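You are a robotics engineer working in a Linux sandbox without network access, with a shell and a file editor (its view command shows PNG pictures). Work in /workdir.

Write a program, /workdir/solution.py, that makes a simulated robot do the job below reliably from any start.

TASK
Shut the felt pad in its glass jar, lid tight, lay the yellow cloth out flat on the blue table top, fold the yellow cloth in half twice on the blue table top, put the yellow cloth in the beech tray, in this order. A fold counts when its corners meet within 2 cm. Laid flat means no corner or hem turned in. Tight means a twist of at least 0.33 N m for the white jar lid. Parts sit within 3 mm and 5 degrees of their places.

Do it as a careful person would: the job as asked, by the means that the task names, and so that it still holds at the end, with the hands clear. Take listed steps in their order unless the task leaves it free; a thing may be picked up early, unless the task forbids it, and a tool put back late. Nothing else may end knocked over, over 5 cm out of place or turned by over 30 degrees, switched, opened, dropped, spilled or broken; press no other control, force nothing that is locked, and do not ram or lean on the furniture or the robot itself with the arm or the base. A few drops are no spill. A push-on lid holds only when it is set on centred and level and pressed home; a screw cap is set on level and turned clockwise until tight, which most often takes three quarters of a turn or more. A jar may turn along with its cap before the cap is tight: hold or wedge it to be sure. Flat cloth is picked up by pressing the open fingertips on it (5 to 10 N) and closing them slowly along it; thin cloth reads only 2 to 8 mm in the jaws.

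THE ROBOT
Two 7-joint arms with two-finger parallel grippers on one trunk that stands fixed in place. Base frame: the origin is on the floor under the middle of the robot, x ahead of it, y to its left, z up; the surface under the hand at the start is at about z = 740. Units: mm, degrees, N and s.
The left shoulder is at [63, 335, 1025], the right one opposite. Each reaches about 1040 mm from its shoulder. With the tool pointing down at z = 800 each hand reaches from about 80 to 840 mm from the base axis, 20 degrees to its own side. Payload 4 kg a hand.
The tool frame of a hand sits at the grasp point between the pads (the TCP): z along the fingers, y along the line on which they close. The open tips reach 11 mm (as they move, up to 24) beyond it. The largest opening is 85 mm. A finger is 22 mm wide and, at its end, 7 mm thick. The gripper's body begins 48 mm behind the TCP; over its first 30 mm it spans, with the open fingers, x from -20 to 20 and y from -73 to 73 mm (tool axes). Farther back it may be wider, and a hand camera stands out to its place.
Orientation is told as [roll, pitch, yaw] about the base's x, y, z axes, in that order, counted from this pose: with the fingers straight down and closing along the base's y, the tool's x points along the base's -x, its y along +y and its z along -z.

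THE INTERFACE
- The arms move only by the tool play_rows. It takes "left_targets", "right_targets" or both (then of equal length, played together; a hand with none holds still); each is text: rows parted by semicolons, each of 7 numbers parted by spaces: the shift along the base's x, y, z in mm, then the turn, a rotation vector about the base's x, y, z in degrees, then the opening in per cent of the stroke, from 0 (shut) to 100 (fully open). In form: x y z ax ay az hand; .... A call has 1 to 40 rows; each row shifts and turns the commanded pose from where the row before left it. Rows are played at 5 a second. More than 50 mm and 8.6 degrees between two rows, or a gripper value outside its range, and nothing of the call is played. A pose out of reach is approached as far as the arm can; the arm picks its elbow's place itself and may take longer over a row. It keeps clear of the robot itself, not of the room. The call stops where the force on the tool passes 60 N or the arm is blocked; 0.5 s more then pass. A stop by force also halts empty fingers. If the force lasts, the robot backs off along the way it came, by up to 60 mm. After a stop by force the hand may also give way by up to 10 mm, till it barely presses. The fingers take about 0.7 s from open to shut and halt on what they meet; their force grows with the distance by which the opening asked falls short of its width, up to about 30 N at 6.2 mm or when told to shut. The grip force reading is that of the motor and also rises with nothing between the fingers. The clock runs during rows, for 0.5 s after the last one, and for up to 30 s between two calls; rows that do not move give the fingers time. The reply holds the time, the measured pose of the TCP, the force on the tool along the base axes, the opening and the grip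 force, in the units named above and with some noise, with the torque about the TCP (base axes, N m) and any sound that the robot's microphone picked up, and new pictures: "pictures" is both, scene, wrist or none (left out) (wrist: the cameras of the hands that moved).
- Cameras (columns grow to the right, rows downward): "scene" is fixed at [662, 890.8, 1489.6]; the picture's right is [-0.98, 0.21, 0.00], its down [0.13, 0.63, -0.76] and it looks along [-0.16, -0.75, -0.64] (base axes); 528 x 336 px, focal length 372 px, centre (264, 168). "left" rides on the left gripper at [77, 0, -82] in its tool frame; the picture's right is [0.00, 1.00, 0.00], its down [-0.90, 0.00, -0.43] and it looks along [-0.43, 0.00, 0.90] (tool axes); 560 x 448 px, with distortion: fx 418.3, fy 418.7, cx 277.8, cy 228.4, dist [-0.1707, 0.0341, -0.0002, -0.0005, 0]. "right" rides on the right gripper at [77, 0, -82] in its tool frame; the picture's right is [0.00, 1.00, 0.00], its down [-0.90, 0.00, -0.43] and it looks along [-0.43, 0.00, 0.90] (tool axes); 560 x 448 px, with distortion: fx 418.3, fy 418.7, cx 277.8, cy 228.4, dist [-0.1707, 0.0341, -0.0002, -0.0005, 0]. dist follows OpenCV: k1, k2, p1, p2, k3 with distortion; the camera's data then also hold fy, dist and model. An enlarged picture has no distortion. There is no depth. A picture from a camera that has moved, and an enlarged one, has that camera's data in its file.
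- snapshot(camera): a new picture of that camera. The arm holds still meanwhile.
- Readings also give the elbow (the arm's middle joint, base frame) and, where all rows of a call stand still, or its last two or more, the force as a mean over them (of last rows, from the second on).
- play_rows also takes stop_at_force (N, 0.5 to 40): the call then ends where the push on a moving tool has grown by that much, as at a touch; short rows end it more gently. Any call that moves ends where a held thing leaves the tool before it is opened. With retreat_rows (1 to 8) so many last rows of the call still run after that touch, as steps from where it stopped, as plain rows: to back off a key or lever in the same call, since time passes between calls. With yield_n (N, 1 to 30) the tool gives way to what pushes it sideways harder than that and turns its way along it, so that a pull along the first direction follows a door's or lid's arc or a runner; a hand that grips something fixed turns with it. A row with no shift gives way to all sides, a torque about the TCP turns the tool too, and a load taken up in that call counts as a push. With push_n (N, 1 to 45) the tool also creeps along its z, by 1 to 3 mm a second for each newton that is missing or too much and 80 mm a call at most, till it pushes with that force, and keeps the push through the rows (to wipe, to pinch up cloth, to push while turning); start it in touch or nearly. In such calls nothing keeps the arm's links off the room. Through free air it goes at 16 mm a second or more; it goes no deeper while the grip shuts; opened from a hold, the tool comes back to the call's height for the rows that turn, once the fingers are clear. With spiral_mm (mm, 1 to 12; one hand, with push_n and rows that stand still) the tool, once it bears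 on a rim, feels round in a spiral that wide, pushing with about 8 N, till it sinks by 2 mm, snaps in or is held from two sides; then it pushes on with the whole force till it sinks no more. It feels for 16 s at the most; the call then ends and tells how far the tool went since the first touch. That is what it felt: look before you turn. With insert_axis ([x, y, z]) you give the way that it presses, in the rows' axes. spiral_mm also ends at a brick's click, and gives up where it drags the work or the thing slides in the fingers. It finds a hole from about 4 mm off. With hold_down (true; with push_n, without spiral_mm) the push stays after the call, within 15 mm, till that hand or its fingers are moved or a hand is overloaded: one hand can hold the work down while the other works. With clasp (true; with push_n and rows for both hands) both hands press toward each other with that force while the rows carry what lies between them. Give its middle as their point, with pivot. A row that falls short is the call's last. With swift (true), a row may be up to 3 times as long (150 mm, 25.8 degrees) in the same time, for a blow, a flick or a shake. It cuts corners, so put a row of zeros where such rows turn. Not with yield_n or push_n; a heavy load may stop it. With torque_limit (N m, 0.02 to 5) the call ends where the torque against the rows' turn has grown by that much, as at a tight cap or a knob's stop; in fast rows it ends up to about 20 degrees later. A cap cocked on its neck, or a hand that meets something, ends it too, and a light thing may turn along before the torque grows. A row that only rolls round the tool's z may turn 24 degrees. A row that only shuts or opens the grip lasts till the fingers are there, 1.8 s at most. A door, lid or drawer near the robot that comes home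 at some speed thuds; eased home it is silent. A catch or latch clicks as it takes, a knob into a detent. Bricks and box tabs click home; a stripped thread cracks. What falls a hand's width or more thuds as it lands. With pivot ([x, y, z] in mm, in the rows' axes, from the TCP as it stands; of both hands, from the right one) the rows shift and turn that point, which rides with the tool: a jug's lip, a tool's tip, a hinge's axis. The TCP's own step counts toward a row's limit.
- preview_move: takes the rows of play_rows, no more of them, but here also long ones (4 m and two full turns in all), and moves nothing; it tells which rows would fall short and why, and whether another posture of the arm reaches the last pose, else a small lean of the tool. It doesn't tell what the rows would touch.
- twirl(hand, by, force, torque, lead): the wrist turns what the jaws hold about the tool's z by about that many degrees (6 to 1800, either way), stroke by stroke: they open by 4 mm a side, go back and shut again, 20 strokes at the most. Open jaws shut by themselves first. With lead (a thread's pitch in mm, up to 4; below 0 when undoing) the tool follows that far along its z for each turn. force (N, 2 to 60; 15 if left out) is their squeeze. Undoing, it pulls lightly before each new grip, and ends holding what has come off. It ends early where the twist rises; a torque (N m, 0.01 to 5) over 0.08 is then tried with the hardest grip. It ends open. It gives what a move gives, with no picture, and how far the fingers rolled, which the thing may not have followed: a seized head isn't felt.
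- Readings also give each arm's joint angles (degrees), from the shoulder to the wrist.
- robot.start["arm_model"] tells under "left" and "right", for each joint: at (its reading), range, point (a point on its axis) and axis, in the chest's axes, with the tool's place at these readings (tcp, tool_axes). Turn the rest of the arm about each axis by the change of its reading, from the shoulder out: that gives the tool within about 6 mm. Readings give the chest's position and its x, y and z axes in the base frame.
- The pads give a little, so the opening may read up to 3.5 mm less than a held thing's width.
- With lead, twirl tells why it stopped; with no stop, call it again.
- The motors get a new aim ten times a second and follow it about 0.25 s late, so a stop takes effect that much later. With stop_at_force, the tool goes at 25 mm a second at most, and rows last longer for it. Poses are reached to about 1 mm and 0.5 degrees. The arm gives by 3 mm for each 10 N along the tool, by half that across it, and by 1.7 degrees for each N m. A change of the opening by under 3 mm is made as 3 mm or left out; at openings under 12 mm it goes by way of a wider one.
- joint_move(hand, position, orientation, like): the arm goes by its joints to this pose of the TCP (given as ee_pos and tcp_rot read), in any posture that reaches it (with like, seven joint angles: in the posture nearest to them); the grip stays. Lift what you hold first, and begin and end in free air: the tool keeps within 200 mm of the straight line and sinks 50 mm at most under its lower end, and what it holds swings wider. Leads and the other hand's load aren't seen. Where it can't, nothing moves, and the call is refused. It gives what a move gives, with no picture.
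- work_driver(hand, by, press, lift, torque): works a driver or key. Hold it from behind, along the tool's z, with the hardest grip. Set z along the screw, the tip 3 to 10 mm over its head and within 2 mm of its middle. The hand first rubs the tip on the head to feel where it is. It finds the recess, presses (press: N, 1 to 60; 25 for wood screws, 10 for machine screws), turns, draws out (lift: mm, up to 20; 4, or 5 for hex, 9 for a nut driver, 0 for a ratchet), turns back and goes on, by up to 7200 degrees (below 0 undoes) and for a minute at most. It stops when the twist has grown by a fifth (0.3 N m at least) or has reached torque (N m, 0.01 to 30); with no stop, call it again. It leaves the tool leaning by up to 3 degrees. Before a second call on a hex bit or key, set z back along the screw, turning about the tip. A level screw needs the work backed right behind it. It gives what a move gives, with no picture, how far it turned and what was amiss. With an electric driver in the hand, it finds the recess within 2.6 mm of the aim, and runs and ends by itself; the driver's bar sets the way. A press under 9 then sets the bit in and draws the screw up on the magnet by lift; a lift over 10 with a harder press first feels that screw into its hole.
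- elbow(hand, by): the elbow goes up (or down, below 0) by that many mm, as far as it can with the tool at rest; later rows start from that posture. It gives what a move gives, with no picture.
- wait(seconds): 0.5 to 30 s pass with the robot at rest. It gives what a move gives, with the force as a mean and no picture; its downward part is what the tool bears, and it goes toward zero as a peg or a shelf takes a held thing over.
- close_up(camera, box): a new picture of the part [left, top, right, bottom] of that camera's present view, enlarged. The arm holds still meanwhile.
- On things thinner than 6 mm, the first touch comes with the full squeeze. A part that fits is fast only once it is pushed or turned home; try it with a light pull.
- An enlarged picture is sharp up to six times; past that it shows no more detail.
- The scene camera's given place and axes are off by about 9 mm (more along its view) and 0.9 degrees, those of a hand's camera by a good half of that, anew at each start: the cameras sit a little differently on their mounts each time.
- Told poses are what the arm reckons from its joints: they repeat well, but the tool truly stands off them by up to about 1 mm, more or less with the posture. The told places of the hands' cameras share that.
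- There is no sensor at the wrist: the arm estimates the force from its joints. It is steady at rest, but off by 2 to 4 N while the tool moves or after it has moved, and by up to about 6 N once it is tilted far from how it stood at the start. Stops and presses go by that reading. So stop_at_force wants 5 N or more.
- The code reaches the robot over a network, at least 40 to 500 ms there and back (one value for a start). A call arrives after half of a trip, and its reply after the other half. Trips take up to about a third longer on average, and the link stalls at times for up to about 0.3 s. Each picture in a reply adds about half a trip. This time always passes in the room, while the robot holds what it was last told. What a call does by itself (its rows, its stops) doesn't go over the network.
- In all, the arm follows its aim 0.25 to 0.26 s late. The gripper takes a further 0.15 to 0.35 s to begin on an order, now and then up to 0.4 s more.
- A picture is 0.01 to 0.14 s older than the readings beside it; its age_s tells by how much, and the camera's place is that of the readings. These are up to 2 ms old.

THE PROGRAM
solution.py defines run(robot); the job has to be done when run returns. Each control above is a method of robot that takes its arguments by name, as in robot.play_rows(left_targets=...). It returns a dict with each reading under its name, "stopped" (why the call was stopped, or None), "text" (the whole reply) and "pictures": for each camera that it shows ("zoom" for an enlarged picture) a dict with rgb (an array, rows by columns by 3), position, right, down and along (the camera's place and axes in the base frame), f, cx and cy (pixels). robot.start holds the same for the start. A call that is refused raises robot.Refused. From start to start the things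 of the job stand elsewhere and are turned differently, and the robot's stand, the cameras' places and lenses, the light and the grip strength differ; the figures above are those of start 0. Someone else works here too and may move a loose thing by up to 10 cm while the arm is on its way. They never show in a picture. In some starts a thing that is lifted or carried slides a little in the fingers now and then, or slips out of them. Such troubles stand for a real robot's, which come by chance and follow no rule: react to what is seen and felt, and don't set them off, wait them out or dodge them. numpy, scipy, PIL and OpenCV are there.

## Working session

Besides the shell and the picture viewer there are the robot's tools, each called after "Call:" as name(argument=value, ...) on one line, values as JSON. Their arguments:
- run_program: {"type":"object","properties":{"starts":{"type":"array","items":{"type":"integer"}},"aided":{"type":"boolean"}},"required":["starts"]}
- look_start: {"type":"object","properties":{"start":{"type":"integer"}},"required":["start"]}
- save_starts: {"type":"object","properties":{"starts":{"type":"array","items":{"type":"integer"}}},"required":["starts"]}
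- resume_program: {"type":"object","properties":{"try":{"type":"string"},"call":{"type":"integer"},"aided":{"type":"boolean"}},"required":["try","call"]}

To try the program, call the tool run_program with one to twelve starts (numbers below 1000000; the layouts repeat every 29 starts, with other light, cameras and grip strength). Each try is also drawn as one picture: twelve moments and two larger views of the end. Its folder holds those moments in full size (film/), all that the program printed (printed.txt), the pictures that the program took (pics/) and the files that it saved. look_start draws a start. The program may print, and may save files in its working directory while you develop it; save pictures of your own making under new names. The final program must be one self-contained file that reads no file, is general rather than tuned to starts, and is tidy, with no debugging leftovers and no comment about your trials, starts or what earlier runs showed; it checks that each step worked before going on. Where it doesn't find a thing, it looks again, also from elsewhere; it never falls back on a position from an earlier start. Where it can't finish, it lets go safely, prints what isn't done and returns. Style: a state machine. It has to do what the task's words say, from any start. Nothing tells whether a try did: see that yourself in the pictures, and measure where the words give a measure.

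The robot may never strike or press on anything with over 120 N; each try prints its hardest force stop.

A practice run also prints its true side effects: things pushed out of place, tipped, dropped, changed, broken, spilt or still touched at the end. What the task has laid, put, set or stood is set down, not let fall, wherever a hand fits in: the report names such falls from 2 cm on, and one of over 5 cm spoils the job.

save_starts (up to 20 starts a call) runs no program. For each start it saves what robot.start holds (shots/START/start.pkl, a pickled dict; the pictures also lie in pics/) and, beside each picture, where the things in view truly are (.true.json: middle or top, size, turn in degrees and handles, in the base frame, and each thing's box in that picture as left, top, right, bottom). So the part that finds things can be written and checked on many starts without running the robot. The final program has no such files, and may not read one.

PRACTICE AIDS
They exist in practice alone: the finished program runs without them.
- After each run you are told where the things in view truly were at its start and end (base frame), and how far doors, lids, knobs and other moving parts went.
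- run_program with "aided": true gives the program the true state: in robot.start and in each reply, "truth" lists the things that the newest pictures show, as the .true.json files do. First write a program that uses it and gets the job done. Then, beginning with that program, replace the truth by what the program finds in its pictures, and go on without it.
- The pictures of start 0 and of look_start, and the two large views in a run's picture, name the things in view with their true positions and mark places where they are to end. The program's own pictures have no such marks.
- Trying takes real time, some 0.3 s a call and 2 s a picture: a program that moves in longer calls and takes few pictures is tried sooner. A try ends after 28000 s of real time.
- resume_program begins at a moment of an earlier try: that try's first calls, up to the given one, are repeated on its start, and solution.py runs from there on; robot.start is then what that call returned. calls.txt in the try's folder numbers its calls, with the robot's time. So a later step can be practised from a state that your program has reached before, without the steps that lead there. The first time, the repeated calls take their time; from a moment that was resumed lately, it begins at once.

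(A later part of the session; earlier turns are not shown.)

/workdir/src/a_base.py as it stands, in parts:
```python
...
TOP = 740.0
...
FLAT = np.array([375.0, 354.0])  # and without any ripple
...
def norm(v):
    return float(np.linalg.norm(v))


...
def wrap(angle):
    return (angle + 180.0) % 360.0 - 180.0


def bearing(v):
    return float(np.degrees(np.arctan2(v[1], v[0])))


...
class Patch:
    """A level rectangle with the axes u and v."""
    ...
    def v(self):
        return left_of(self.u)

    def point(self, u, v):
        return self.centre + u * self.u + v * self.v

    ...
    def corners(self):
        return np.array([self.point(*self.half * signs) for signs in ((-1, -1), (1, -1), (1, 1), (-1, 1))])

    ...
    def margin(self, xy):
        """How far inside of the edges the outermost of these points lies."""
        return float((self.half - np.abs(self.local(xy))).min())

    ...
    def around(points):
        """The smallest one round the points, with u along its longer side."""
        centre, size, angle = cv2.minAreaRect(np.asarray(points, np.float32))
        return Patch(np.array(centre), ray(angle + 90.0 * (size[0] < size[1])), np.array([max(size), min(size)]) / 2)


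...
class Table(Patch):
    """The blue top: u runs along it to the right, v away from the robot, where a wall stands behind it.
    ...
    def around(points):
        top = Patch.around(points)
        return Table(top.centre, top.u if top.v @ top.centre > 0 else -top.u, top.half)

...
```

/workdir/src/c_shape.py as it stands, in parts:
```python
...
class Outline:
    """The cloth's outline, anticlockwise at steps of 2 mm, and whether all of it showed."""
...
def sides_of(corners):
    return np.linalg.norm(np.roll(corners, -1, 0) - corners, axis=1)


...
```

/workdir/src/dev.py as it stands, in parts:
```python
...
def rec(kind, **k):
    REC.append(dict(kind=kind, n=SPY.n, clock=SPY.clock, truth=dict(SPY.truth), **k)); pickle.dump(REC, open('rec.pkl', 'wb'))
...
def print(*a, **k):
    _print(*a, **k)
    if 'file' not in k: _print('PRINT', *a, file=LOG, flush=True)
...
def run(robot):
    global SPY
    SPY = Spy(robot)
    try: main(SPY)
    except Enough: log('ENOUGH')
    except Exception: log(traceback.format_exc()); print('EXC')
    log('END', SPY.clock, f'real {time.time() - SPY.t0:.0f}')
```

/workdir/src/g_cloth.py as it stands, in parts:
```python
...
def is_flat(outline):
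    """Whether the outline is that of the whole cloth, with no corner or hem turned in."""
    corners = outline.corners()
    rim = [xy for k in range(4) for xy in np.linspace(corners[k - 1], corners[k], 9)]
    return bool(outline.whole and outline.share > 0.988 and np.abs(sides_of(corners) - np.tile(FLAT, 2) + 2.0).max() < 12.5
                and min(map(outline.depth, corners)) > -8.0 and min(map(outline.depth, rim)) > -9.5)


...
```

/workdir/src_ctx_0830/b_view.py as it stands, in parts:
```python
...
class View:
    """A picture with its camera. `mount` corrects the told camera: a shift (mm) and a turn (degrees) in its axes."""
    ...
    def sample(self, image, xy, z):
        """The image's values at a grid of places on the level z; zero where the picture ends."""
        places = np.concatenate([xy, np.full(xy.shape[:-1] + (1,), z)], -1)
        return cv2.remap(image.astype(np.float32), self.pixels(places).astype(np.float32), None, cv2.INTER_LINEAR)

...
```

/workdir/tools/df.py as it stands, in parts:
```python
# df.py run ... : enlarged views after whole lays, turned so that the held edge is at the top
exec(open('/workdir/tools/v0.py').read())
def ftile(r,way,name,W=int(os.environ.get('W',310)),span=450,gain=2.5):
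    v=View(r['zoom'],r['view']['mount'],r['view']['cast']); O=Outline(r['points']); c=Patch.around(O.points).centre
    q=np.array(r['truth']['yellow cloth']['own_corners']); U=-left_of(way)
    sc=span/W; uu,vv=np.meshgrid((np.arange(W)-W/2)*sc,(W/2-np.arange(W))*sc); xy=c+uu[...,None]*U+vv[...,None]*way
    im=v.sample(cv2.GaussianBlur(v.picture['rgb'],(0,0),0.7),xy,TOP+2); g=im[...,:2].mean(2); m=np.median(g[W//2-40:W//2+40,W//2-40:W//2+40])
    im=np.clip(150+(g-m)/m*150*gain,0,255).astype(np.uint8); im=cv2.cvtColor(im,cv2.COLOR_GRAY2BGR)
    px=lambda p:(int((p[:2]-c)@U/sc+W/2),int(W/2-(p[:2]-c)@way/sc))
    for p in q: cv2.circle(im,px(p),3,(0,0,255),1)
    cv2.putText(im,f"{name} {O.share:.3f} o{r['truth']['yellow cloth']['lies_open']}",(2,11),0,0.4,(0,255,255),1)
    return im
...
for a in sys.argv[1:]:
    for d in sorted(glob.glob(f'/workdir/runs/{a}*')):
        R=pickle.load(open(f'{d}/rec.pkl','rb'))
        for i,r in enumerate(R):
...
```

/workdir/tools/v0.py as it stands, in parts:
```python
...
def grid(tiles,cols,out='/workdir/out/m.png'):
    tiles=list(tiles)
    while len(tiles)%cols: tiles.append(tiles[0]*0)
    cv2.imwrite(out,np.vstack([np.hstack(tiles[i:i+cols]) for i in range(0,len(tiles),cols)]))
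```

```bash
cd /workdir; cat tools/df.py; cat > tools/seq.py <<'E'
# seq.py run... : all looks with share above a limit, in order, in table axes
exec(open('/workdir/tools/v0.py').read())
def tile(r,name,tag,W=215,span=500):
    T=Table(*r['top']); v=View(r['zoom'],r['view']['mount'],r['view']['cast']); O=Outline(r['points']); c=Patch.around(O.points).centre
    sc=span/W; uu,vv=np.meshgrid((np.arange(W)-W/2)*sc,(W/2-np.arange(W))*sc); xy=c+uu[...,None]*T.u+vv[...,None]*T.v
    im=v.sample(v.picture['rgb'],xy,TOP+3); g=im[...,:2].mean(2); m=np.median(g[W//2-40:W//2+40,W//2-40:W//2+40])
    im=cv2.cvtColor(np.clip(150+(g-m)/m*150*2.2,0,255).astype(np.uint8),cv2.COLOR_GRAY2BGR)
    px=lambda p:(int((p[:2]-c)@T.u/sc+W/2),int(W/2-(p[:2]-c)@T.v/sc))
    t=r['truth'].get('yellow cloth')
    for p in np.array(t['own_corners']): cv2.circle(im,px(p),4,(0,0,255) if p[2]<743 else (255,0,255),1)
    y=px(T.point(0,-T.half[1]))[1]; cv2.line(im,(0,y),(20,y),(0,255,0),1)
    cv2.putText(im,f"{name} n{r['n']} {O.share:.3f} {tag}",(2,11),0,0.4,(0,255,255),1); return im
tiles=[]
for a in sys.argv[1:]:
    d=f'/workdir/runs/{a}'; R=pickle.load(open(d+'/rec.pkl','rb'))
    for i,r in enumerate(R):
        if r['kind']=='look' and Outline(r['points']).share>float(os.environ.get('LO',0.79)):
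            p=R[i-1]; tag='w%.0f'%wrap(bearing(p['way'])-bearing(Table(*r['top']).u)) if p['kind']=='plan' else 'SW' if p['kind']=='sweep' and len(p['at']) else 'pull'
            tiles.append(tile(r,a[-3:],tag))
print(len(tiles)); grid(tiles[:49],7)
E
python tools/seq.py 076_start176 076_start185 076_start200
```

```text
# df.py run ... : enlarged views after whole lays, turned so that the held edge is at the top
exec(open('/workdir/tools/v0.py').read())
def ftile(r,way,name,W=int(os.environ.get('W',310)),span=450,gain=2.5):
    v=View(r['zoom'],r['view']['mount'],r['view']['cast']); O=Outline(r['points']); c=Patch.around(O.points).centre
    q=np.array(r['truth']['yellow cloth']['own_corners']); U=-left_of(way)
    sc=span/W; uu,vv=np.meshgrid((np.arange(W)-W/2)*sc,(W/2-np.arange(W))*sc); xy=c+uu[...,None]*U+vv[...,None]*way
    im=v.sample(cv2.GaussianBlur(v.picture['rgb'],(0,0),0.7),xy,TOP+2); g=im[...,:2].mean(2); m=np.median(g[W//2-40:W//2+40,W//2-40:W//2+40])
    im=np.clip(150+(g-m)/m*150*gain,0,255).astype(np.uint8); im=cv2.cvtColor(im,cv2.COLOR_GRAY2BGR)
    px=lambda p:(int((p[:2]-c)@U/sc+W/2),int(W/2-(p[:2]-c)@way/sc))
    for p in q: cv2.circle(im,px(p),3,(0,0,255),1)
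    cv2.putText(im,f"{name} {O.share:.3f} o{r['truth']['yellow cloth']['lies_open']}",(2,11),0,0.4,(0,255,255),1)
    return im
tiles=[]
for a in sys.argv[1:]:
    for d in sorted(glob.glob(f'/workdir/runs/{a}*')):
        R=pickle.load(open(f'{d}/rec.pkl','rb'))
        for i,r in enumerate(R):
            if r['kind']=='look' and i and R[i-1]['kind']=='plan' and not R[i-1]['fold'] and Outline(r['points']).share>0.85:
                P=R[i-1]; T=Table(*r['top']); before=Outline(R[i-2]['points']).share
                tiles.append(ftile(r,P['way'],f"{d.split('start')[1]} n{r['n']} w{wrap(bearing(P['way'])-bearing(T.u)):.0f} {P.get('variant','')} {before:.2f}>"))
a,b=[int(x) for x in os.environ.get('R','0 30').split()]
print(len(tiles)); grid(tiles[a:b],int(os.environ.get('C',6)))
40
```

View /workdir/out/m.png

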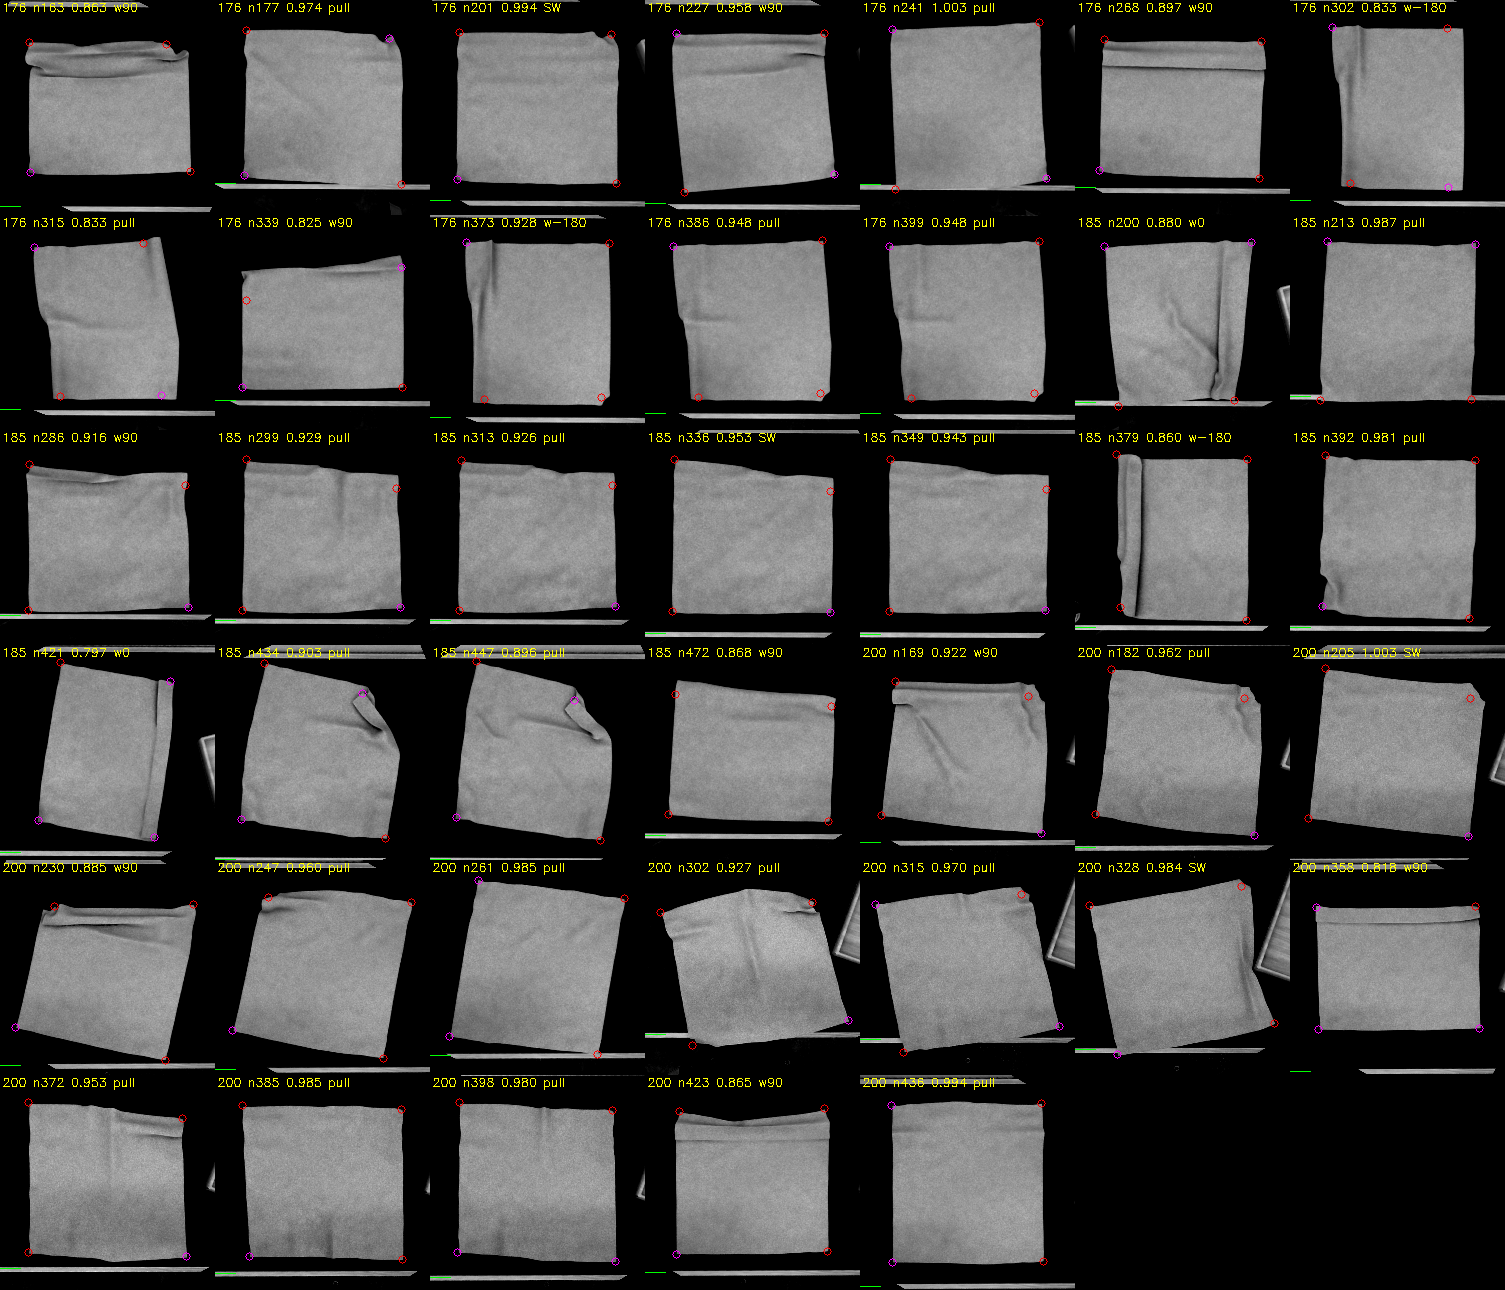

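```bash
cd /workdir; cat > tools/fl2.py <<'E'
import os; os.environ['SRC']='a_base.py b_view.py c_shape.py d_plan.py g_cloth.py'
exec(open('/workdir/tools/v0.py').read())
rows=[]
for a in sys.argv[1:]:
  for d in sorted(glob.glob(f'/workdir/runs/{a}*')):
    R=pickle.load(open(d+'/rec.pkl','rb'))
    for r in R:
        if r['kind']!='look': continue
        O=Outline(r['points'])
        if O.share<0.955: continue
        t=r['truth']['yellow cloth']; q=np.array(t['own_corners'],float)[:,:2]; s=sides_of(q); c=O.corners()
        rim=[xy for k in range(4) for xy in np.linspace(c[k-1],c[k],9)]
        # how far each true corner lies inside of the outline's rectangle corners
        off=cdist(q,c).min(1); off=cdist(q-(q.mean(0)-c.mean(0)),c).min(1)
        rows.append((O.share,f"{d[-3:]} n{r['n']} {O.share:.3f} {'F' if is_flat(O) else ' '} sides {(sides_of(c)-np.tile(FLAT,2)).round().astype(int)} cd {min(map(O.depth,c)):.1f} rim {min(map(O.depth,rim)):.1f} mar {Table(*r['top']).margin(O.points):.0f} | o {t['lies_open']} top {t['top_z']-740:.0f} sides {s.round().astype(int)} dg {norm(q[0]-q[2]):.0f} {norm(q[1]-q[3]):.0f} off {off.max():.0f}"))
for r in sorted(rows): print(r[1])
E
python tools/fl2.py 076 074
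```

```text
193 n287 0.957   sides [ -4 -25  -1  -1] cd -5.2 rim -7.4 mar -6 | o 0.95 top 17 sides [347 366 309 373] dg 483 504 off 13
176 n227 0.958   sides [-38   3  -7   0] cd -8.8 rim -8.8 mar 28 | o 0.95 top 17 sides [346 370 352 329] dg 493 493 off 9
186 n388 0.958   sides [-13 -15  -3  -6] cd -7.1 rim -9.7 mar -15 | o 0.95 top 17 sides [349 357 334 372] dg 507 491 off 4
200 n247 0.960   sides [-47   0  -5  -5] cd -12.3 rim -12.3 mar 30 | o 0.95 top 38 sides [332 320 355 368] dg 512 458 off 14
200 n182 0.962   sides [-34  -8  -3  -6] cd -16.3 rim -16.3 mar 27 | o 0.95 top 21 sides [340 373 318 317] dg 509 439 off 30
146 n221 0.964   sides [ -1 -14  -1 -15] cd -7.6 rim -9.9 mar 13 | o 0.96 top 14 sides [339 364 341 371] dg 506 495 off 5
186 n346 0.964   sides [ -6   2 -29  -5] cd -9.3 rim -9.3 mar -24 | o 0.97 top 7 sides [345 340 345 370] dg 508 482 off 9
178 n408 0.964   sides [ -8   2 -22  -3] cd -17.6 rim -17.6 mar 39 | o 0.95 top 19 sides [339 335 332 346] dg 513 440 off 27
147 n505 0.965   sides [ -2 -36   1   0] cd -5.6 rim -5.6 mar 56 | o 0.95 top 18 sides [314 374 355 371] dg 495 506 off 2
186 n319 0.965   sides [-27  -1  -9  -5] cd -7.5 rim -7.5 mar 16 | o 0.96 top 25 sides [352 368 347 342] dg 512 484 off 6
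153 n172 0.966   sides [  7   1   2 -32] cd -12.0 rim -12.0 mar -11 | o 0.96 top 25 sides [316 374 355 373] dg 510 493 off 7
179 n290 0.966   sides [ -6  -8 -12 -15] cd -9.2 rim -17.1 mar 36 | o 0.96 top 17 sides [345 355 327 367] dg 499 488 off 8
195 n429 0.967   sides [ -6 -11 -13  -7] cd -4.9 rim -8.5 mar 9 | o 0.96 top 18 sides [344 369 341 354] dg 499 497 off 6
156 n456 0.967   sides [ -5  -2 -33   3] cd -5.4 rim -5.4 mar 13 | o 0.96 top 19 sides [352 340 355 370] dg 511 490 off 3
200 n315 0.970   sides [-20  -3  -6 -10] cd -15.6 rim -15.6 mar -30 | o 0.96 top 15 sides [351 368 320 341] dg 514 458 off 22
161 n330 0.971   sides [-29   1  -1   3] cd -6.1 rim -6.1 mar -3 | o 0.97 top 19 sides [354 374 352 343] dg 513 492 off 4
179 n303 0.972   sides [ -8  -4  -7 -18] cd -9.2 rim -17.0 mar 35 | o 0.96 top 17 sides [349 360 326 364] dg 501 488 off 8
193 n272 0.973   sides [  0 -21   2  -2] cd -4.8 rim -6.6 mar -6 | o 0.97 top 18 sides [347 370 314 374] dg 484 511 off 13
176 n177 0.974   sides [-16  -9  -6 -11] cd -11.8 rim -11.8 mar -5 | o 0.97 top 23 sides [338 366 341 332] dg 508 465 off 18
145 n354 0.977   sides [-18  -2  -4   3] cd -6.1 rim -7.1 mar -4 | o 0.97 top 18 sides [350 354 354 373] dg 508 504 off 5
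198 n177 0.977   sides [-11 -10  -2  -2] cd -5.5 rim -5.5 mar 0 | o 0.97 top 14 sides [349 362 340 370] dg 497 508 off 4
161 n454 0.979   sides [-21  -4  -1   3] cd -6.2 rim -6.6 mar 30 | o 0.97 top 17 sides [347 374 353 353] dg 511 497 off 4
200 n398 0.980   sides [-16  -6  -7   1] cd -5.2 rim -5.2 mar 35 | o 0.97 top 16 sides [348 368 351 357] dg 518 488 off 4
185 n392 0.981   sides [-17  -9  -5  -4] cd -4.5 rim -5.3 mar 20 | o 0.97 top 14 sides [349 367 344 352] dg 506 493 off 4
148 n266 0.981   sides [-14  -4  -9  -6] cd -8.2 rim -8.2 mar 13 | o 0.97 top 11 sides [338 366 352 361] dg 497 506 off 6
186 n333 0.982   sides [ -5  -3  -8 -10] cd -8.7 rim -8.7 mar -20 | o 0.97 top 8 sides [350 366 341 369] dg 507 502 off 3
186 n403 0.983   sides [-6 -9 -6 -4] cd -6.4 rim -6.4 mar -4 | o 0.96 top 12 sides [350 364 341 368] dg 505 502 off 4
200 n328 0.984   sides [ 1  0 -3 -2] cd -16.6 rim -23.8 mar -14 | o 0.97 top 17 sides [353 372 327 358] dg 510 487 off 22
200 n261 0.985   sides [-4 -7 -5 -9] cd -3.8 rim -3.8 mar 3 | o 0.97 top 9 sides [342 370 347 366] dg 516 491 off 3
145 n219 0.985   sides [ 0 -7 -5 -9] cd -5.5 rim -6.0 mar 20 | o 0.98 top 13 sides [336 370 344 371] dg 510 495 off 8
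200 n385 0.985   sides [ -2  -4 -17  -1] cd -5.2 rim -5.2 mar 31 | o 0.97 top 15 sides [351 356 349 371] dg 516 493 off 3
186 n270 0.987   sides [ -5 -10  -6  -2] cd -7.3 rim -7.3 mar 43 | o 0.98 top 10 sides [352 363 344 369] dg 512 499 off 5
185 n213 0.987   sides [ -1  -3 -10  -7] cd -4.4 rim -6.2 mar -13 | o 0.97 top 13 sides [351 371 344 361] dg 497 512 off 3
145 n272 0.990   sides [  1   0 -21   0] cd -5.1 rim -5.1 mar 11 | o 0.98 top 16 sides [352 372 355 354] dg 508 505 off 3
153 n197 0.990 F sides [-1  1 -4 -8] cd -5.8 rim -8.5 mar 26 | o 0.99 top 10 sides [342 375 355 369] dg 506 514 off 2
198 n302 0.991 F sides [-1 -2 -9 -6] cd -4.7 rim -6.7 mar -33 | o 0.98 top 7 sides [345 373 352 363] dg 502 511 off 2
147 n518 0.991 F sides [ -2 -13  -1   0] cd -4.0 rim -6.5 mar 46 | o 0.98 top 11 sides [343 372 354 374] dg 518 502 off 2
151 n337 0.994   sides [-5  2 -7 -1] cd -8.3 rim -8.3 mar 38 | o 0.98 top 11 sides [348 369 353 366] dg 516 500 off 6
176 n201 0.994   sides [ -1  -8  -2 -10] cd -13.0 rim -13.0 mar 37 | o 0.98 top 16 sides [341 372 348 353] dg 508 492 off 14
191 n224 0.994 F sides [-6 -2 -1 -7] cd -2.6 rim -4.4 mar 20 | o 0.99 top 8 sides [347 368 352 375] dg 504 515 off 1
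179 n326 0.994   sides [ 0 -7 -7 -3] cd -8.5 rim -8.5 mar 11 | o 0.98 top 12 sides [346 361 348 369] dg 502 505 off 6
200 n436 0.994 F sides [-8 -3 -8 -5] cd -4.6 rim -4.6 mar 51 | o 0.98 top 14 sides [347 365 351 366] dg 506 505 off 3
150 n218 0.995 F sides [-3 -9  2 -1] cd -4.8 rim -5.3 mar 25 | o 0.99 top 10 sides [346 371 352 374] dg 508 513 off 2
193 n325 0.997 F sides [-7 -1 -2 -3] cd -4.9 rim -4.9 mar 24 | o 0.98 top 11 sides [347 360 352 371] dg 509 503 off 6
198 n190 0.997 F sides [-4 -7  3  0] cd -3.7 rim -3.7 mar -20 | o 0.99 top 9 sides [353 369 345 376] dg 515 506 off 2
195 n224 0.998 F sides [-7 -3 -5 -1] cd -3.4 rim -3.4 mar 37 | o 1.0 top 8 sides [354 370 354 369] dg 515 508 off 2
154 n240 0.998 F sides [-1 -5  0  0] cd -5.1 rim -5.1 mar -20 | o 1.0 top 8 sides [354 373 350 373] dg 514 511 off 3
156 n180 0.999   sides [  1 -15  -4   3] cd -7.1 rim -7.1 mar 32 | o 0.99 top 12 sides [336 368 351 372] dg 498 512 off 5
148 n279 0.999 F sides [-2 -3 -7  1] cd -4.6 rim -4.6 mar 30 | o 0.99 top 8 sides [352 367 354 375] dg 516 509 off 2
186 n283 1.000 F sides [-5 -4 -5  3] cd -4.8 rim -5.9 mar -9 | o 0.99 top 9 sides [353 366 350 371] dg 511 508 off 4
146 n244 1.000 F sides [ 3 -1 -2 -4] cd -5.5 rim -5.5 mar 4 | o 0.99 top 9 sides [348 373 354 369] dg 512 510 off 4
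161 n284 1.000   sides [-4 -3 -5  1] cd -9.2 rim -9.2 mar 21 | o 0.99 top 12 sides [350 368 350 365] dg 512 502 off 5
178 n421 1.001   sides [-1 -1 -3 -5] cd -17.4 rim -17.4 mar 36 | o 0.98 top 19 sides [336 353 330 353] dg 514 454 off 27
161 n467 1.002 F sides [-1 -5 -1  2] cd -5.5 rim -5.5 mar 28 | o 1.0 top 8 sides [348 373 355 373] dg 519 506 off 2
200 n205 1.003   sides [-10  -5   1   4] cd -16.8 rim -16.8 mar 46 | o 0.99 top 12 sides [349 375 322 342] dg 512 468 off 31
176 n241 1.003 F sides [-3 -5  0 -1] cd -5.1 rim -5.4 mar -13 | o 0.99 top 12 sides [341 373 351 363] dg 512 499 off 6
145 n494 1.003 F sides [ 0 -1 -5  0] cd -5.1 rim -6.1 mar 27 | o 0.99 top 18 sides [351 370 346 373] dg 500 518 off 7
151 n350 1.019 F sides [ 4  4 -1  1] cd -3.7 rim -3.7 mar 7 | o 1.0 top 7 sides [356 376 355 373] dg 516 516 off 3
```

```bash
cd /workdir; awk '/STATE second_fold/{p=1} p{print}' runs/076_start191/log.txt | grep -v "snapshot\|close_up" | cut -c1-260 | awk '/PREVIEW/{c++; if(c>3) next} !/PREVIEW/{c=0} {print}' | head -40; echo; grep -B8 -A3 "passed its limit" runs/076_start186/log.txt | cut -c1-250 | head -40; grep -B5 -A1 "passed its limit" runs/076_start179/log.txt | cut -c1-250 | head -12
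```

```text
STATE second_fold n=241 t=596.8 real=1208
[243] 603.3s 16r travel<look {'pictures': 'wrist'} |l [ 420.6  220.2 1244.4] h-18 l[27 -8] F[-1.2 -2.   1.6] Mz0.13 gap 85.2/0 |r [ 415.6 -502.6 1060.1] h-25 l[0 0] F[ 1.8  0.  -2.3] Mz-0.14 gap 85.2/0
  LOOK share 0.504 whole True flat False sides [375. 175. 375. 177.] miss 4 TRUE open 0.5 top 751.0 q [[626, 5, 741], [627, 5, 744], [620, 377, 750], [620, 379, 748]] sides [3, 372, 2, 374] diag 372,374
[247] 609.9s 10r retire<rehearse  |l [ 416.9  499.5 1059.6] h25 l[0 0] F[-1.6 -2.2  1.5] Mz0.02 gap 85.2/0
  JOINTS left True [-155.6, -33.0, -92.2, 88.9, 146.7, -89.7, -141.9]
[248] 622.1s joint_move swing<retire  |l [ 416.4  499.2 1060.4] h25 l[0 0] F[-0.1  0.   1.6] Mz0.0 gap 85.2/0
[249] PREVIEW rehearse<pick right : row 3, 4, 5, 6, 7, 8, 9, 10, 11, 12, 13, 14, 15, 16, 17, 18, 19, 20, 21, 22 (row 3: joint 1 at its end (1 is at the shoulder); short by 247.0 mm and 17.0 degrees)
[250] PREVIEW rehearse<pick right : row 3, 4, 5, 6, 7, 8, 9, 10, 11, 12, 13, 14, 15, 16, 17, 18, 19, 20, 21, 22 (row 3: joint 1 at its end (1 is at the shoulder); short by 247.0 mm and 17.0 degrees)
[251] PREVIEW rehearse<pick right : row 3, 4, 5, 6, 7, 8, 9, 11, 12, 13, 14, 15, 16 (row 3: joint 1 at its end (1 is at the shoulder); short by 247.0 mm and 17.0 degrees)
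[259] 633.0s 21r travel<set_on  |l [605.6 190.4 834.1] h-92 l[0 0] F[-1.5 -0.7  1.1] Mz0.02 gap 0.0/33
[260] 634.0s 2r set_on<touch  |l [604.2 189.3 776.7] h-93 l[0 0] F[-0.9 -0.4  1.3] Mz0.0 gap 0.0/33
[261] 636.4s 9r press<touch {'push_n': 8.0} |l [604.9 189.6 766. ] h-93 l[0 0] F[-2.4  0.1  8.3] Mz0.13 gap 0.0/32
[262] 640.8s 15r slide<slide  |l [739.8 184.2 833. ] h-93 l[0 0] F[-1.7 -1.   1.8] Mz-0.03 gap 0.0/33
  SLIDE True
STATE second_fold n=262 t=640.8 real=1281
[264] 644.9s 17r travel<look {'pictures': 'wrist'} |l [ 562.9  212.1 1245. ] h-14 l[27 -7] F[-0.9 -0.1  2.9] Mz0.15 gap 85.2/0
  LOOK share 0.499 whole True flat False sides [376. 175. 365. 177.] miss 10 TRUE open 0.5 top 753.0 q [[751, -1, 741], [752, -1, 744], [747, 373, 749], [747, 374, 748]] sides [3, 374, 1, 375] diag 374,375
[268] 648.8s 11r retire<rehearse  |l [ 416.6  500.6 1059.3] h25 l[0 0] F[ 0.  -0.6  1. ] Mz-0.09 gap 85.2/0
  JOINTS left False [-22.4, 12.2, 4.3, 90.2, -1.0, 78.0, 1.9]
[271] 655.9s 31r travel<set_on  |l [700.4  27.8 836.4] h-172 l[8 1] F[-0.7  0.8  1.7] Mz0.13 gap 0.0/33
[272] 656.9s 2r set_on<touch  |l [698.8  25.  778.9] h-172 l[8 1] F[ 0.4 -0.8  2.1] Mz0.0 gap 0.0/33
[273] 659.3s 9r press<touch {'push_n': 8.0} |l [699.4  25.  767.3] h-172 l[8 1] F[-2.5 -0.4  6.2] Mz0.18 gap 0.0/33
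[274] 660.7s 4r press<touch {'push_n': 8.0} |l [699.3  25.  767.3] h-172 l[8 1] F[-2.2 -0.5  7.5] Mz0.16 gap 0.0/33
[275] 663.5s 7r slide<slide  |l [704.7 -16.7 832.6] h-172 l[8 1] F[-1.   0.4  2.1] Mz0.03 gap 0.0/34
  SLIDE True
STATE second_fold n=275 t=663.5 real=1314
[277] 669.4s 26r travel<look {'pictures': 'wrist'} |l [ 563.4  180.4 1245.1] h-17 l[27 -8] F[-0.8  0.8  1.5] Mz-0.01 gap 85.2/0
  LOOK share 0.505 whole True flat False sides [377. 175. 376. 177.] miss 4 TRUE open 0.5 top 750.0 q [[758, -37, 741], [760, -37, 744], [752, 338, 749], [753, 339, 748]] sides [3, 375, 1, 376] diag 375,376
STATE unfold n=279 t=669.4 real=1326
[281] 674.0s 11r retire<rehearse  |l [ 416.9  500.6 1059.6] h25 l[0 0] F[-0.7 -0.1  1.8] Mz0.0 gap 85.2/0
  JOINTS left False [-21.4, 12.0, 5.5, 90.3, -1.3, 77.8, 2.0]
[282] PREVIEW rehearse<pick right : row 4, 5, 6, 7, 8, 9, 10, 11, 12, 13, 14, 15, 16, 17, 18 (row 4: joint 1 at its end (1 is at the shoulder); short by 57.0 mm and 6.0 degrees)
[283] PREVIEW rehearse<pick right : row 3, 4, 5, 6, 7, 8, 9, 10, 11, 12, 13, 14, 15, 16, 17 (row 3: joint 1 at its end (1 is at the shoulder); short by 58.0 mm and 6.0 degrees)
[284] PREVIEW rehearse<pick right : row 4, 5, 6, 7, 8, 9, 10, 11, 12, 13, 14, 15, 16, 17, 18 (row 4: joint 6, 7 at its end (1 is at the shoulder); short by 194.0 mm and 38.0 degrees)
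  PLAN fold False span 0->0.0 cost 45 turn -90 way 0 edge [-331  -50] l[-269   46] cl-45 tilt0
[300] 688.1s 15r travel<set_on  |l [714.7 299.3 831. ] h-45 l[0 0] F[-1.4 -0.1  0.9] Mz0.11 gap 50.4/0
[301] 689.2s 2r set_on<pinch  |l [715.1 299.  773.5] h-46 l[0 0] F[-1.3 -0.8  1.6] Mz-0.06 gap 50.4/0
[302] 691.6s 9r press<gather {'push_n': 8.0} |l [716.3 299.4 763.3] h-45 l[0 0] F[-1.6 -0.8  7.3] Mz0.22 gap 50.4/1
[303] 694.3s 8r gather<pinch {'push_n': 9.0} |l [705.3 286.6 766.3] h-45 l[1 0] F[-1.6 -1.  10. ] Mz0.01 gap 14.4/0
[304] 696.7s 6r clamp<pinch  |l [703.1 287.2 766.7] h-45 l[0 0] F[-0.3  0.7  4.1] Mz-0.07 gap 0.8/41

[305] 817.4s 5r release<lay_down {'push_n': 6.0} |l [797.4 -73.2 769.2] h-93 l[ 11 -25] F[-0.1  0.5  3.3] Mz0.01 gap 50.4/0 |r [796.5 237.9 770.4] h91 l[36 49] F[-0.5 -3.4  4.1] Mz0.13 gap 50.4/0
      ! left hand out of reach, approached as far as the arm can: row 2 (row 2: joint 4 at its end (1 is at the shoulder); short by 3.0 mm and 0.0 degrees)
[306] 820.6s 3r release<lay_down  |l [795.2 -75.1 813.2] h-93 l[ 11 -25] F[ 0.  -2.1 -1.1] Mz0.14 gap 50.4/0 |r [797.2 237.2 835.5] h90 l[36 49] F[ 2.2 -1.2  2. ] Mz0.26 gap 49.7/0
      ! left hand out of reach, approached as far as the arm can: row 3 (row 3: joint 4 at its end (1 is at the shoulder); short by 24.0 mm and 0.0 degrees)
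STATE flatten n=306 t=820.6 real=1625
[308] 823.4s 24r travel<look {'pictures': 'wrist'} |l [735.9 -45.  932.8] h-85 l[ 13 -22] F[ 1.3 -4.6  1.7] Mz0.28 gap 85.0/0 |r [716.8 122.9 916.5] h72 l[30 40] F[ 1.2  2.7 -0.8] Mz-0.11 gap 85.0/0
      ! left hand out of reach, approached as far as the arm can: row 5 (row 5: the arm would meet the other arm; short by 18.0 mm and 3.0 degrees)
[309] 825.6s 16r travel<look {'pictures': 'wrist'} |l [693.7 -34.5 990.5] h-70 l[15 -7] F[ 6.1  3.7 -3.1] Mz-0.11 gap 85.0/0 |r [636.3  69.5 960.8] h61 l[29 26] F[-0.4  9.2  2.4] Mz-0.68 gap 85.0/0
      ! stops so far: 1, the hardest at 72 N | stopped in row 5 (left hand): the force on the tool passed its limit at 72 N (the readings are from after the stop); the commanded pose is now the measured one
PRINT flatten: stopped in row 5 (left hand): the force on the tool passed its limit at 72 N (the readings are from after the stop); the commanded pose is now the measured one
[310] 828.6s 5r let_go<make_safe  |l [689.3 -49.7 993.5] h-72 l[ 16 -13] F[ 0.6 -2.5 -0.4] Mz0.26 gap 85.0/0 |r [637.5  63.2 961.8] h61 l[27 29] F[ 1.6 -0.4  0.5] Mz-0.05 gap 85.0/0
      ! stops so far: 1, the hardest at 72 N
STATE flatten n=310 t=828.6 real=1635
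[312] 831.0s 18r travel<look {'pictures': 'wrist'} |l [ 663.9  -60.6 1059.4] h-55 l[ 18 -12] F[  2.4 -13.1  -2.4] Mz2.95 gap 85.0/0 |r [574.2 -29.3 982.3] h46 l[23 17] F[10.4 15.7 -4. ] Mz1.32 gap 85.0/0
      ! stops so far: 2, the hardest at 72 N | stopped in row 6 (right hand): the force on the tool passed its limit at 60 N (the readings are from after the stop) (hand on the other arm); the commanded pose is now the measured one
PRINT flatten: stopped in row 6 (right hand): the force on the tool passed its limit at 60 N (the readings are from after the stop) (hand on the other arm); the commanded pose is now the measured one
[313] 833.3s 5r let_go<make_safe  |l [ 662.1  -62.9 1058.1] h-56 l[ 17 -13] F[ 0.2 -4.2 -1.6] Mz0.46 gap 85.0/0 |r [570.7 -25.4 981.3] h46 l[22 19] F[ 0.8  1.  -0.7] Mz-0.03 gap 85.0/0
      ! stops so far: 2, the hardest at 72 N
STATE flatten n=313 t=833.3 real=1639
[315] 835.5s 15r travel<look {'pictures': 'wrist'} |l [ 648.2  -56.8 1094.9] h-44 l[21 -6] F[3.3 1.3 1.9] Mz0.09 gap 85.0/0 |r [ 550.5  -64.9 1007.8] h40 l[22  7] F[ 2.2 -2.   1.8] Mz-0.02 gap 85.0/0
      ! stops so far: 3, the hardest at 72 N | stopped in row 5 (right hand): the force on the tool passed its limit at 72 N (the readings are from after the stop) (hand on the other arm); the commanded pose is now the measured one
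PRINT flatten: stopped in row 5 (right hand): the force on the tool passed its limit at 72 N (the readings are from after the stop) (hand on the other arm); the commanded pose is now the measured one
[316] 837.8s 5r let_go<make_safe  |l [ 643.9  -64.1 1090.3] h-46 l[20 -8] F[ 1.2 -3.2 -1.2] Mz0.31 gap 85.0/0 |r [ 547.7  -60.8 1007.8] h40 l[22 10] F[2.4 1.  0.2] Mz0.04 gap 85.0/0
      ! stops so far: 3, the hardest at 72 N
STATE flatten n=316 t=837.8 real=1643
[60] 148.9s 2r screw_lid_on<lid {'stop_at_force': 6.0} |l [691.5 356.2 822.4] h137 l[0 0] F[ 1.1  0.5 -0.6] Mz-0.09 gap 58.4/42
      ! stopped in row 2 (left hand): the force on the tool changed by as much as was asked; the commanded pose now lies on the row's line, as far along as the tool got
[61] 166.8s 3r screw_lid_on<lid {'push_n': 8.0, 'spiral_mm': 4.0} |l [692.  356.2 816. ] h137 l[0 0] F[ 2.4 -2.6  7.3] Mz-0.09 gap 58.4/41
      ! the left tool went since the first touch: [0.4, 0.0, 0.0]
[62] 170.1s 12r screw_lid_on<lid {'push_n': 10.0, 'torque_limit': 0.45} |l [667.3 345.6 806.8] h-151 l[-5 -1] F[-0.3  1.9 -0.8] Mz0.03 gap 58.4/40
      ! left hand out of reach, approached as far as the arm can: row 11 (row 11: joint 7 at its end (1 is at the shoulder); short by 0.0 mm and 2.0 degrees) | stops so far: 1, the hardest at 60 N | stopped in row 12 (left hand): the force on the too
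[63] 174.0s 10r release<screw_lid_on  |l [667.6 345.3 902. ] h-151 l[-5 -1] F[2.3 0.8 0. ] Mz0.12 gap 78.8/0
```

```bash
cd /workdir; W=215 C=7 python tools/show.py 076_start184 076_start189 076_start178; grep -h EDGES runs/076_start{184,189,178,185,198,176,193}/log.txt; grep -h "PLAN" runs/076_start189/log.txt | cut -c1-150
```

```text
  EDGES {-90.0: 323.0, 0.0: 224.0, 90.0: 450.0, -180.0: 450.0}
  EDGES {-90.0: 280.0, 0.0: 202.0, 90.0: 450.0, -180.0: 311.0}
  EDGES {-90.0: 191.0, 0.0: 207.0, 90.0: 450.0, -180.0: 155.0}
  EDGES {-90.0: 200.0, 0.0: 239.0, 90.0: 450.0, -180.0: 148.0}
  EDGES {-90.0: 276.0, 0.0: 205.0, 90.0: 450.0, -180.0: 308.0}
  EDGES {-90.0: 189.0, 0.0: 103.0, 90.0: 123.0, -180.0: 120.0}
  EDGES {-90.0: 137.0, 0.0: 10.0, 90.0: 0.0, -180.0: 57.0}
  PLAN fold False span 97->370.0 cost 135 turn 7 flip way -180 edge [3 0] l[-6 24] cl-158 tilt8 r[-18 -71] cl31 tilt48
  PLAN fold False span 261->370.0 cost 155 turn -15 flip way -180 edge [  3 -18] l[-285  124] cl-135 tilt0 r[-216 -127] cl-157 tilt48
  PLAN fold False span 261->0.0 cost 175 turn -83 way -180 edge [3 0] l[-267 -136] cl91 tilt0 r[  -8 -167] cl69 tilt40
  PLAN fold False span 278->378.0 cost 313 turn -3 whole way -180 edge [3 0] l[-310  146] cl1 tilt16 r[-296 -131] cl38 tilt48
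  PLAN fold False span 91->0.0 cost 239 turn 25 flip way -180 edge [  3 -95] l[-151    9] cl125 tilt0 r[-190  -73] cl29 tilt48
  PLAN fold False span 245->0.0 cost 169 turn -79 way -180 edge [  3 -28] l[-286  -86] cl73 tilt0 r[ -45 -132] cl66 tilt48
  PLAN fold False span 270->0.0 cost 147 turn -16 way -180 edge [  3 -28] l[-331   98] cl25 tilt0 r[-258 -161] cl41 tilt48
  PLAN fold False span 156->0.0 cost 145 turn -15 flip way -180 edge [ 28 -90] l[-200   31] cl-162 tilt0 r[-159 -119] cl-163 tilt40
  PLAN fold False span 161->0.0 cost 139 turn 5 flip way -180 edge [ 28 -89] l[-24  55] cl175 tilt0 r[ -37 -105] cl177 tilt40
  PLAN fold False span 122->0.0 cost 251 turn -103 flip way -180 edge [  3 -77] l[-161  -63] cl-88 tilt0 r[-43 -36] cl-156 tilt48
  PLAN fold False span 243->0.0 cost 191 turn -110 way -180 edge [  3 -20] l[-274 -166] cl122 tilt0 r[-46 -83] cl171 tilt48
  PLAN fold False span 275->378.0 cost 309 turn 10 whole way -180 edge [  3 -24] l[-251  135] cl21 tilt0 r[-298 -135] cl46 tilt48
  PLAN fold False span 0->0.0 cost 33 turn 4 flip way -180 edge [  3 -49] l[-209  -13] cl-139 tilt0
```

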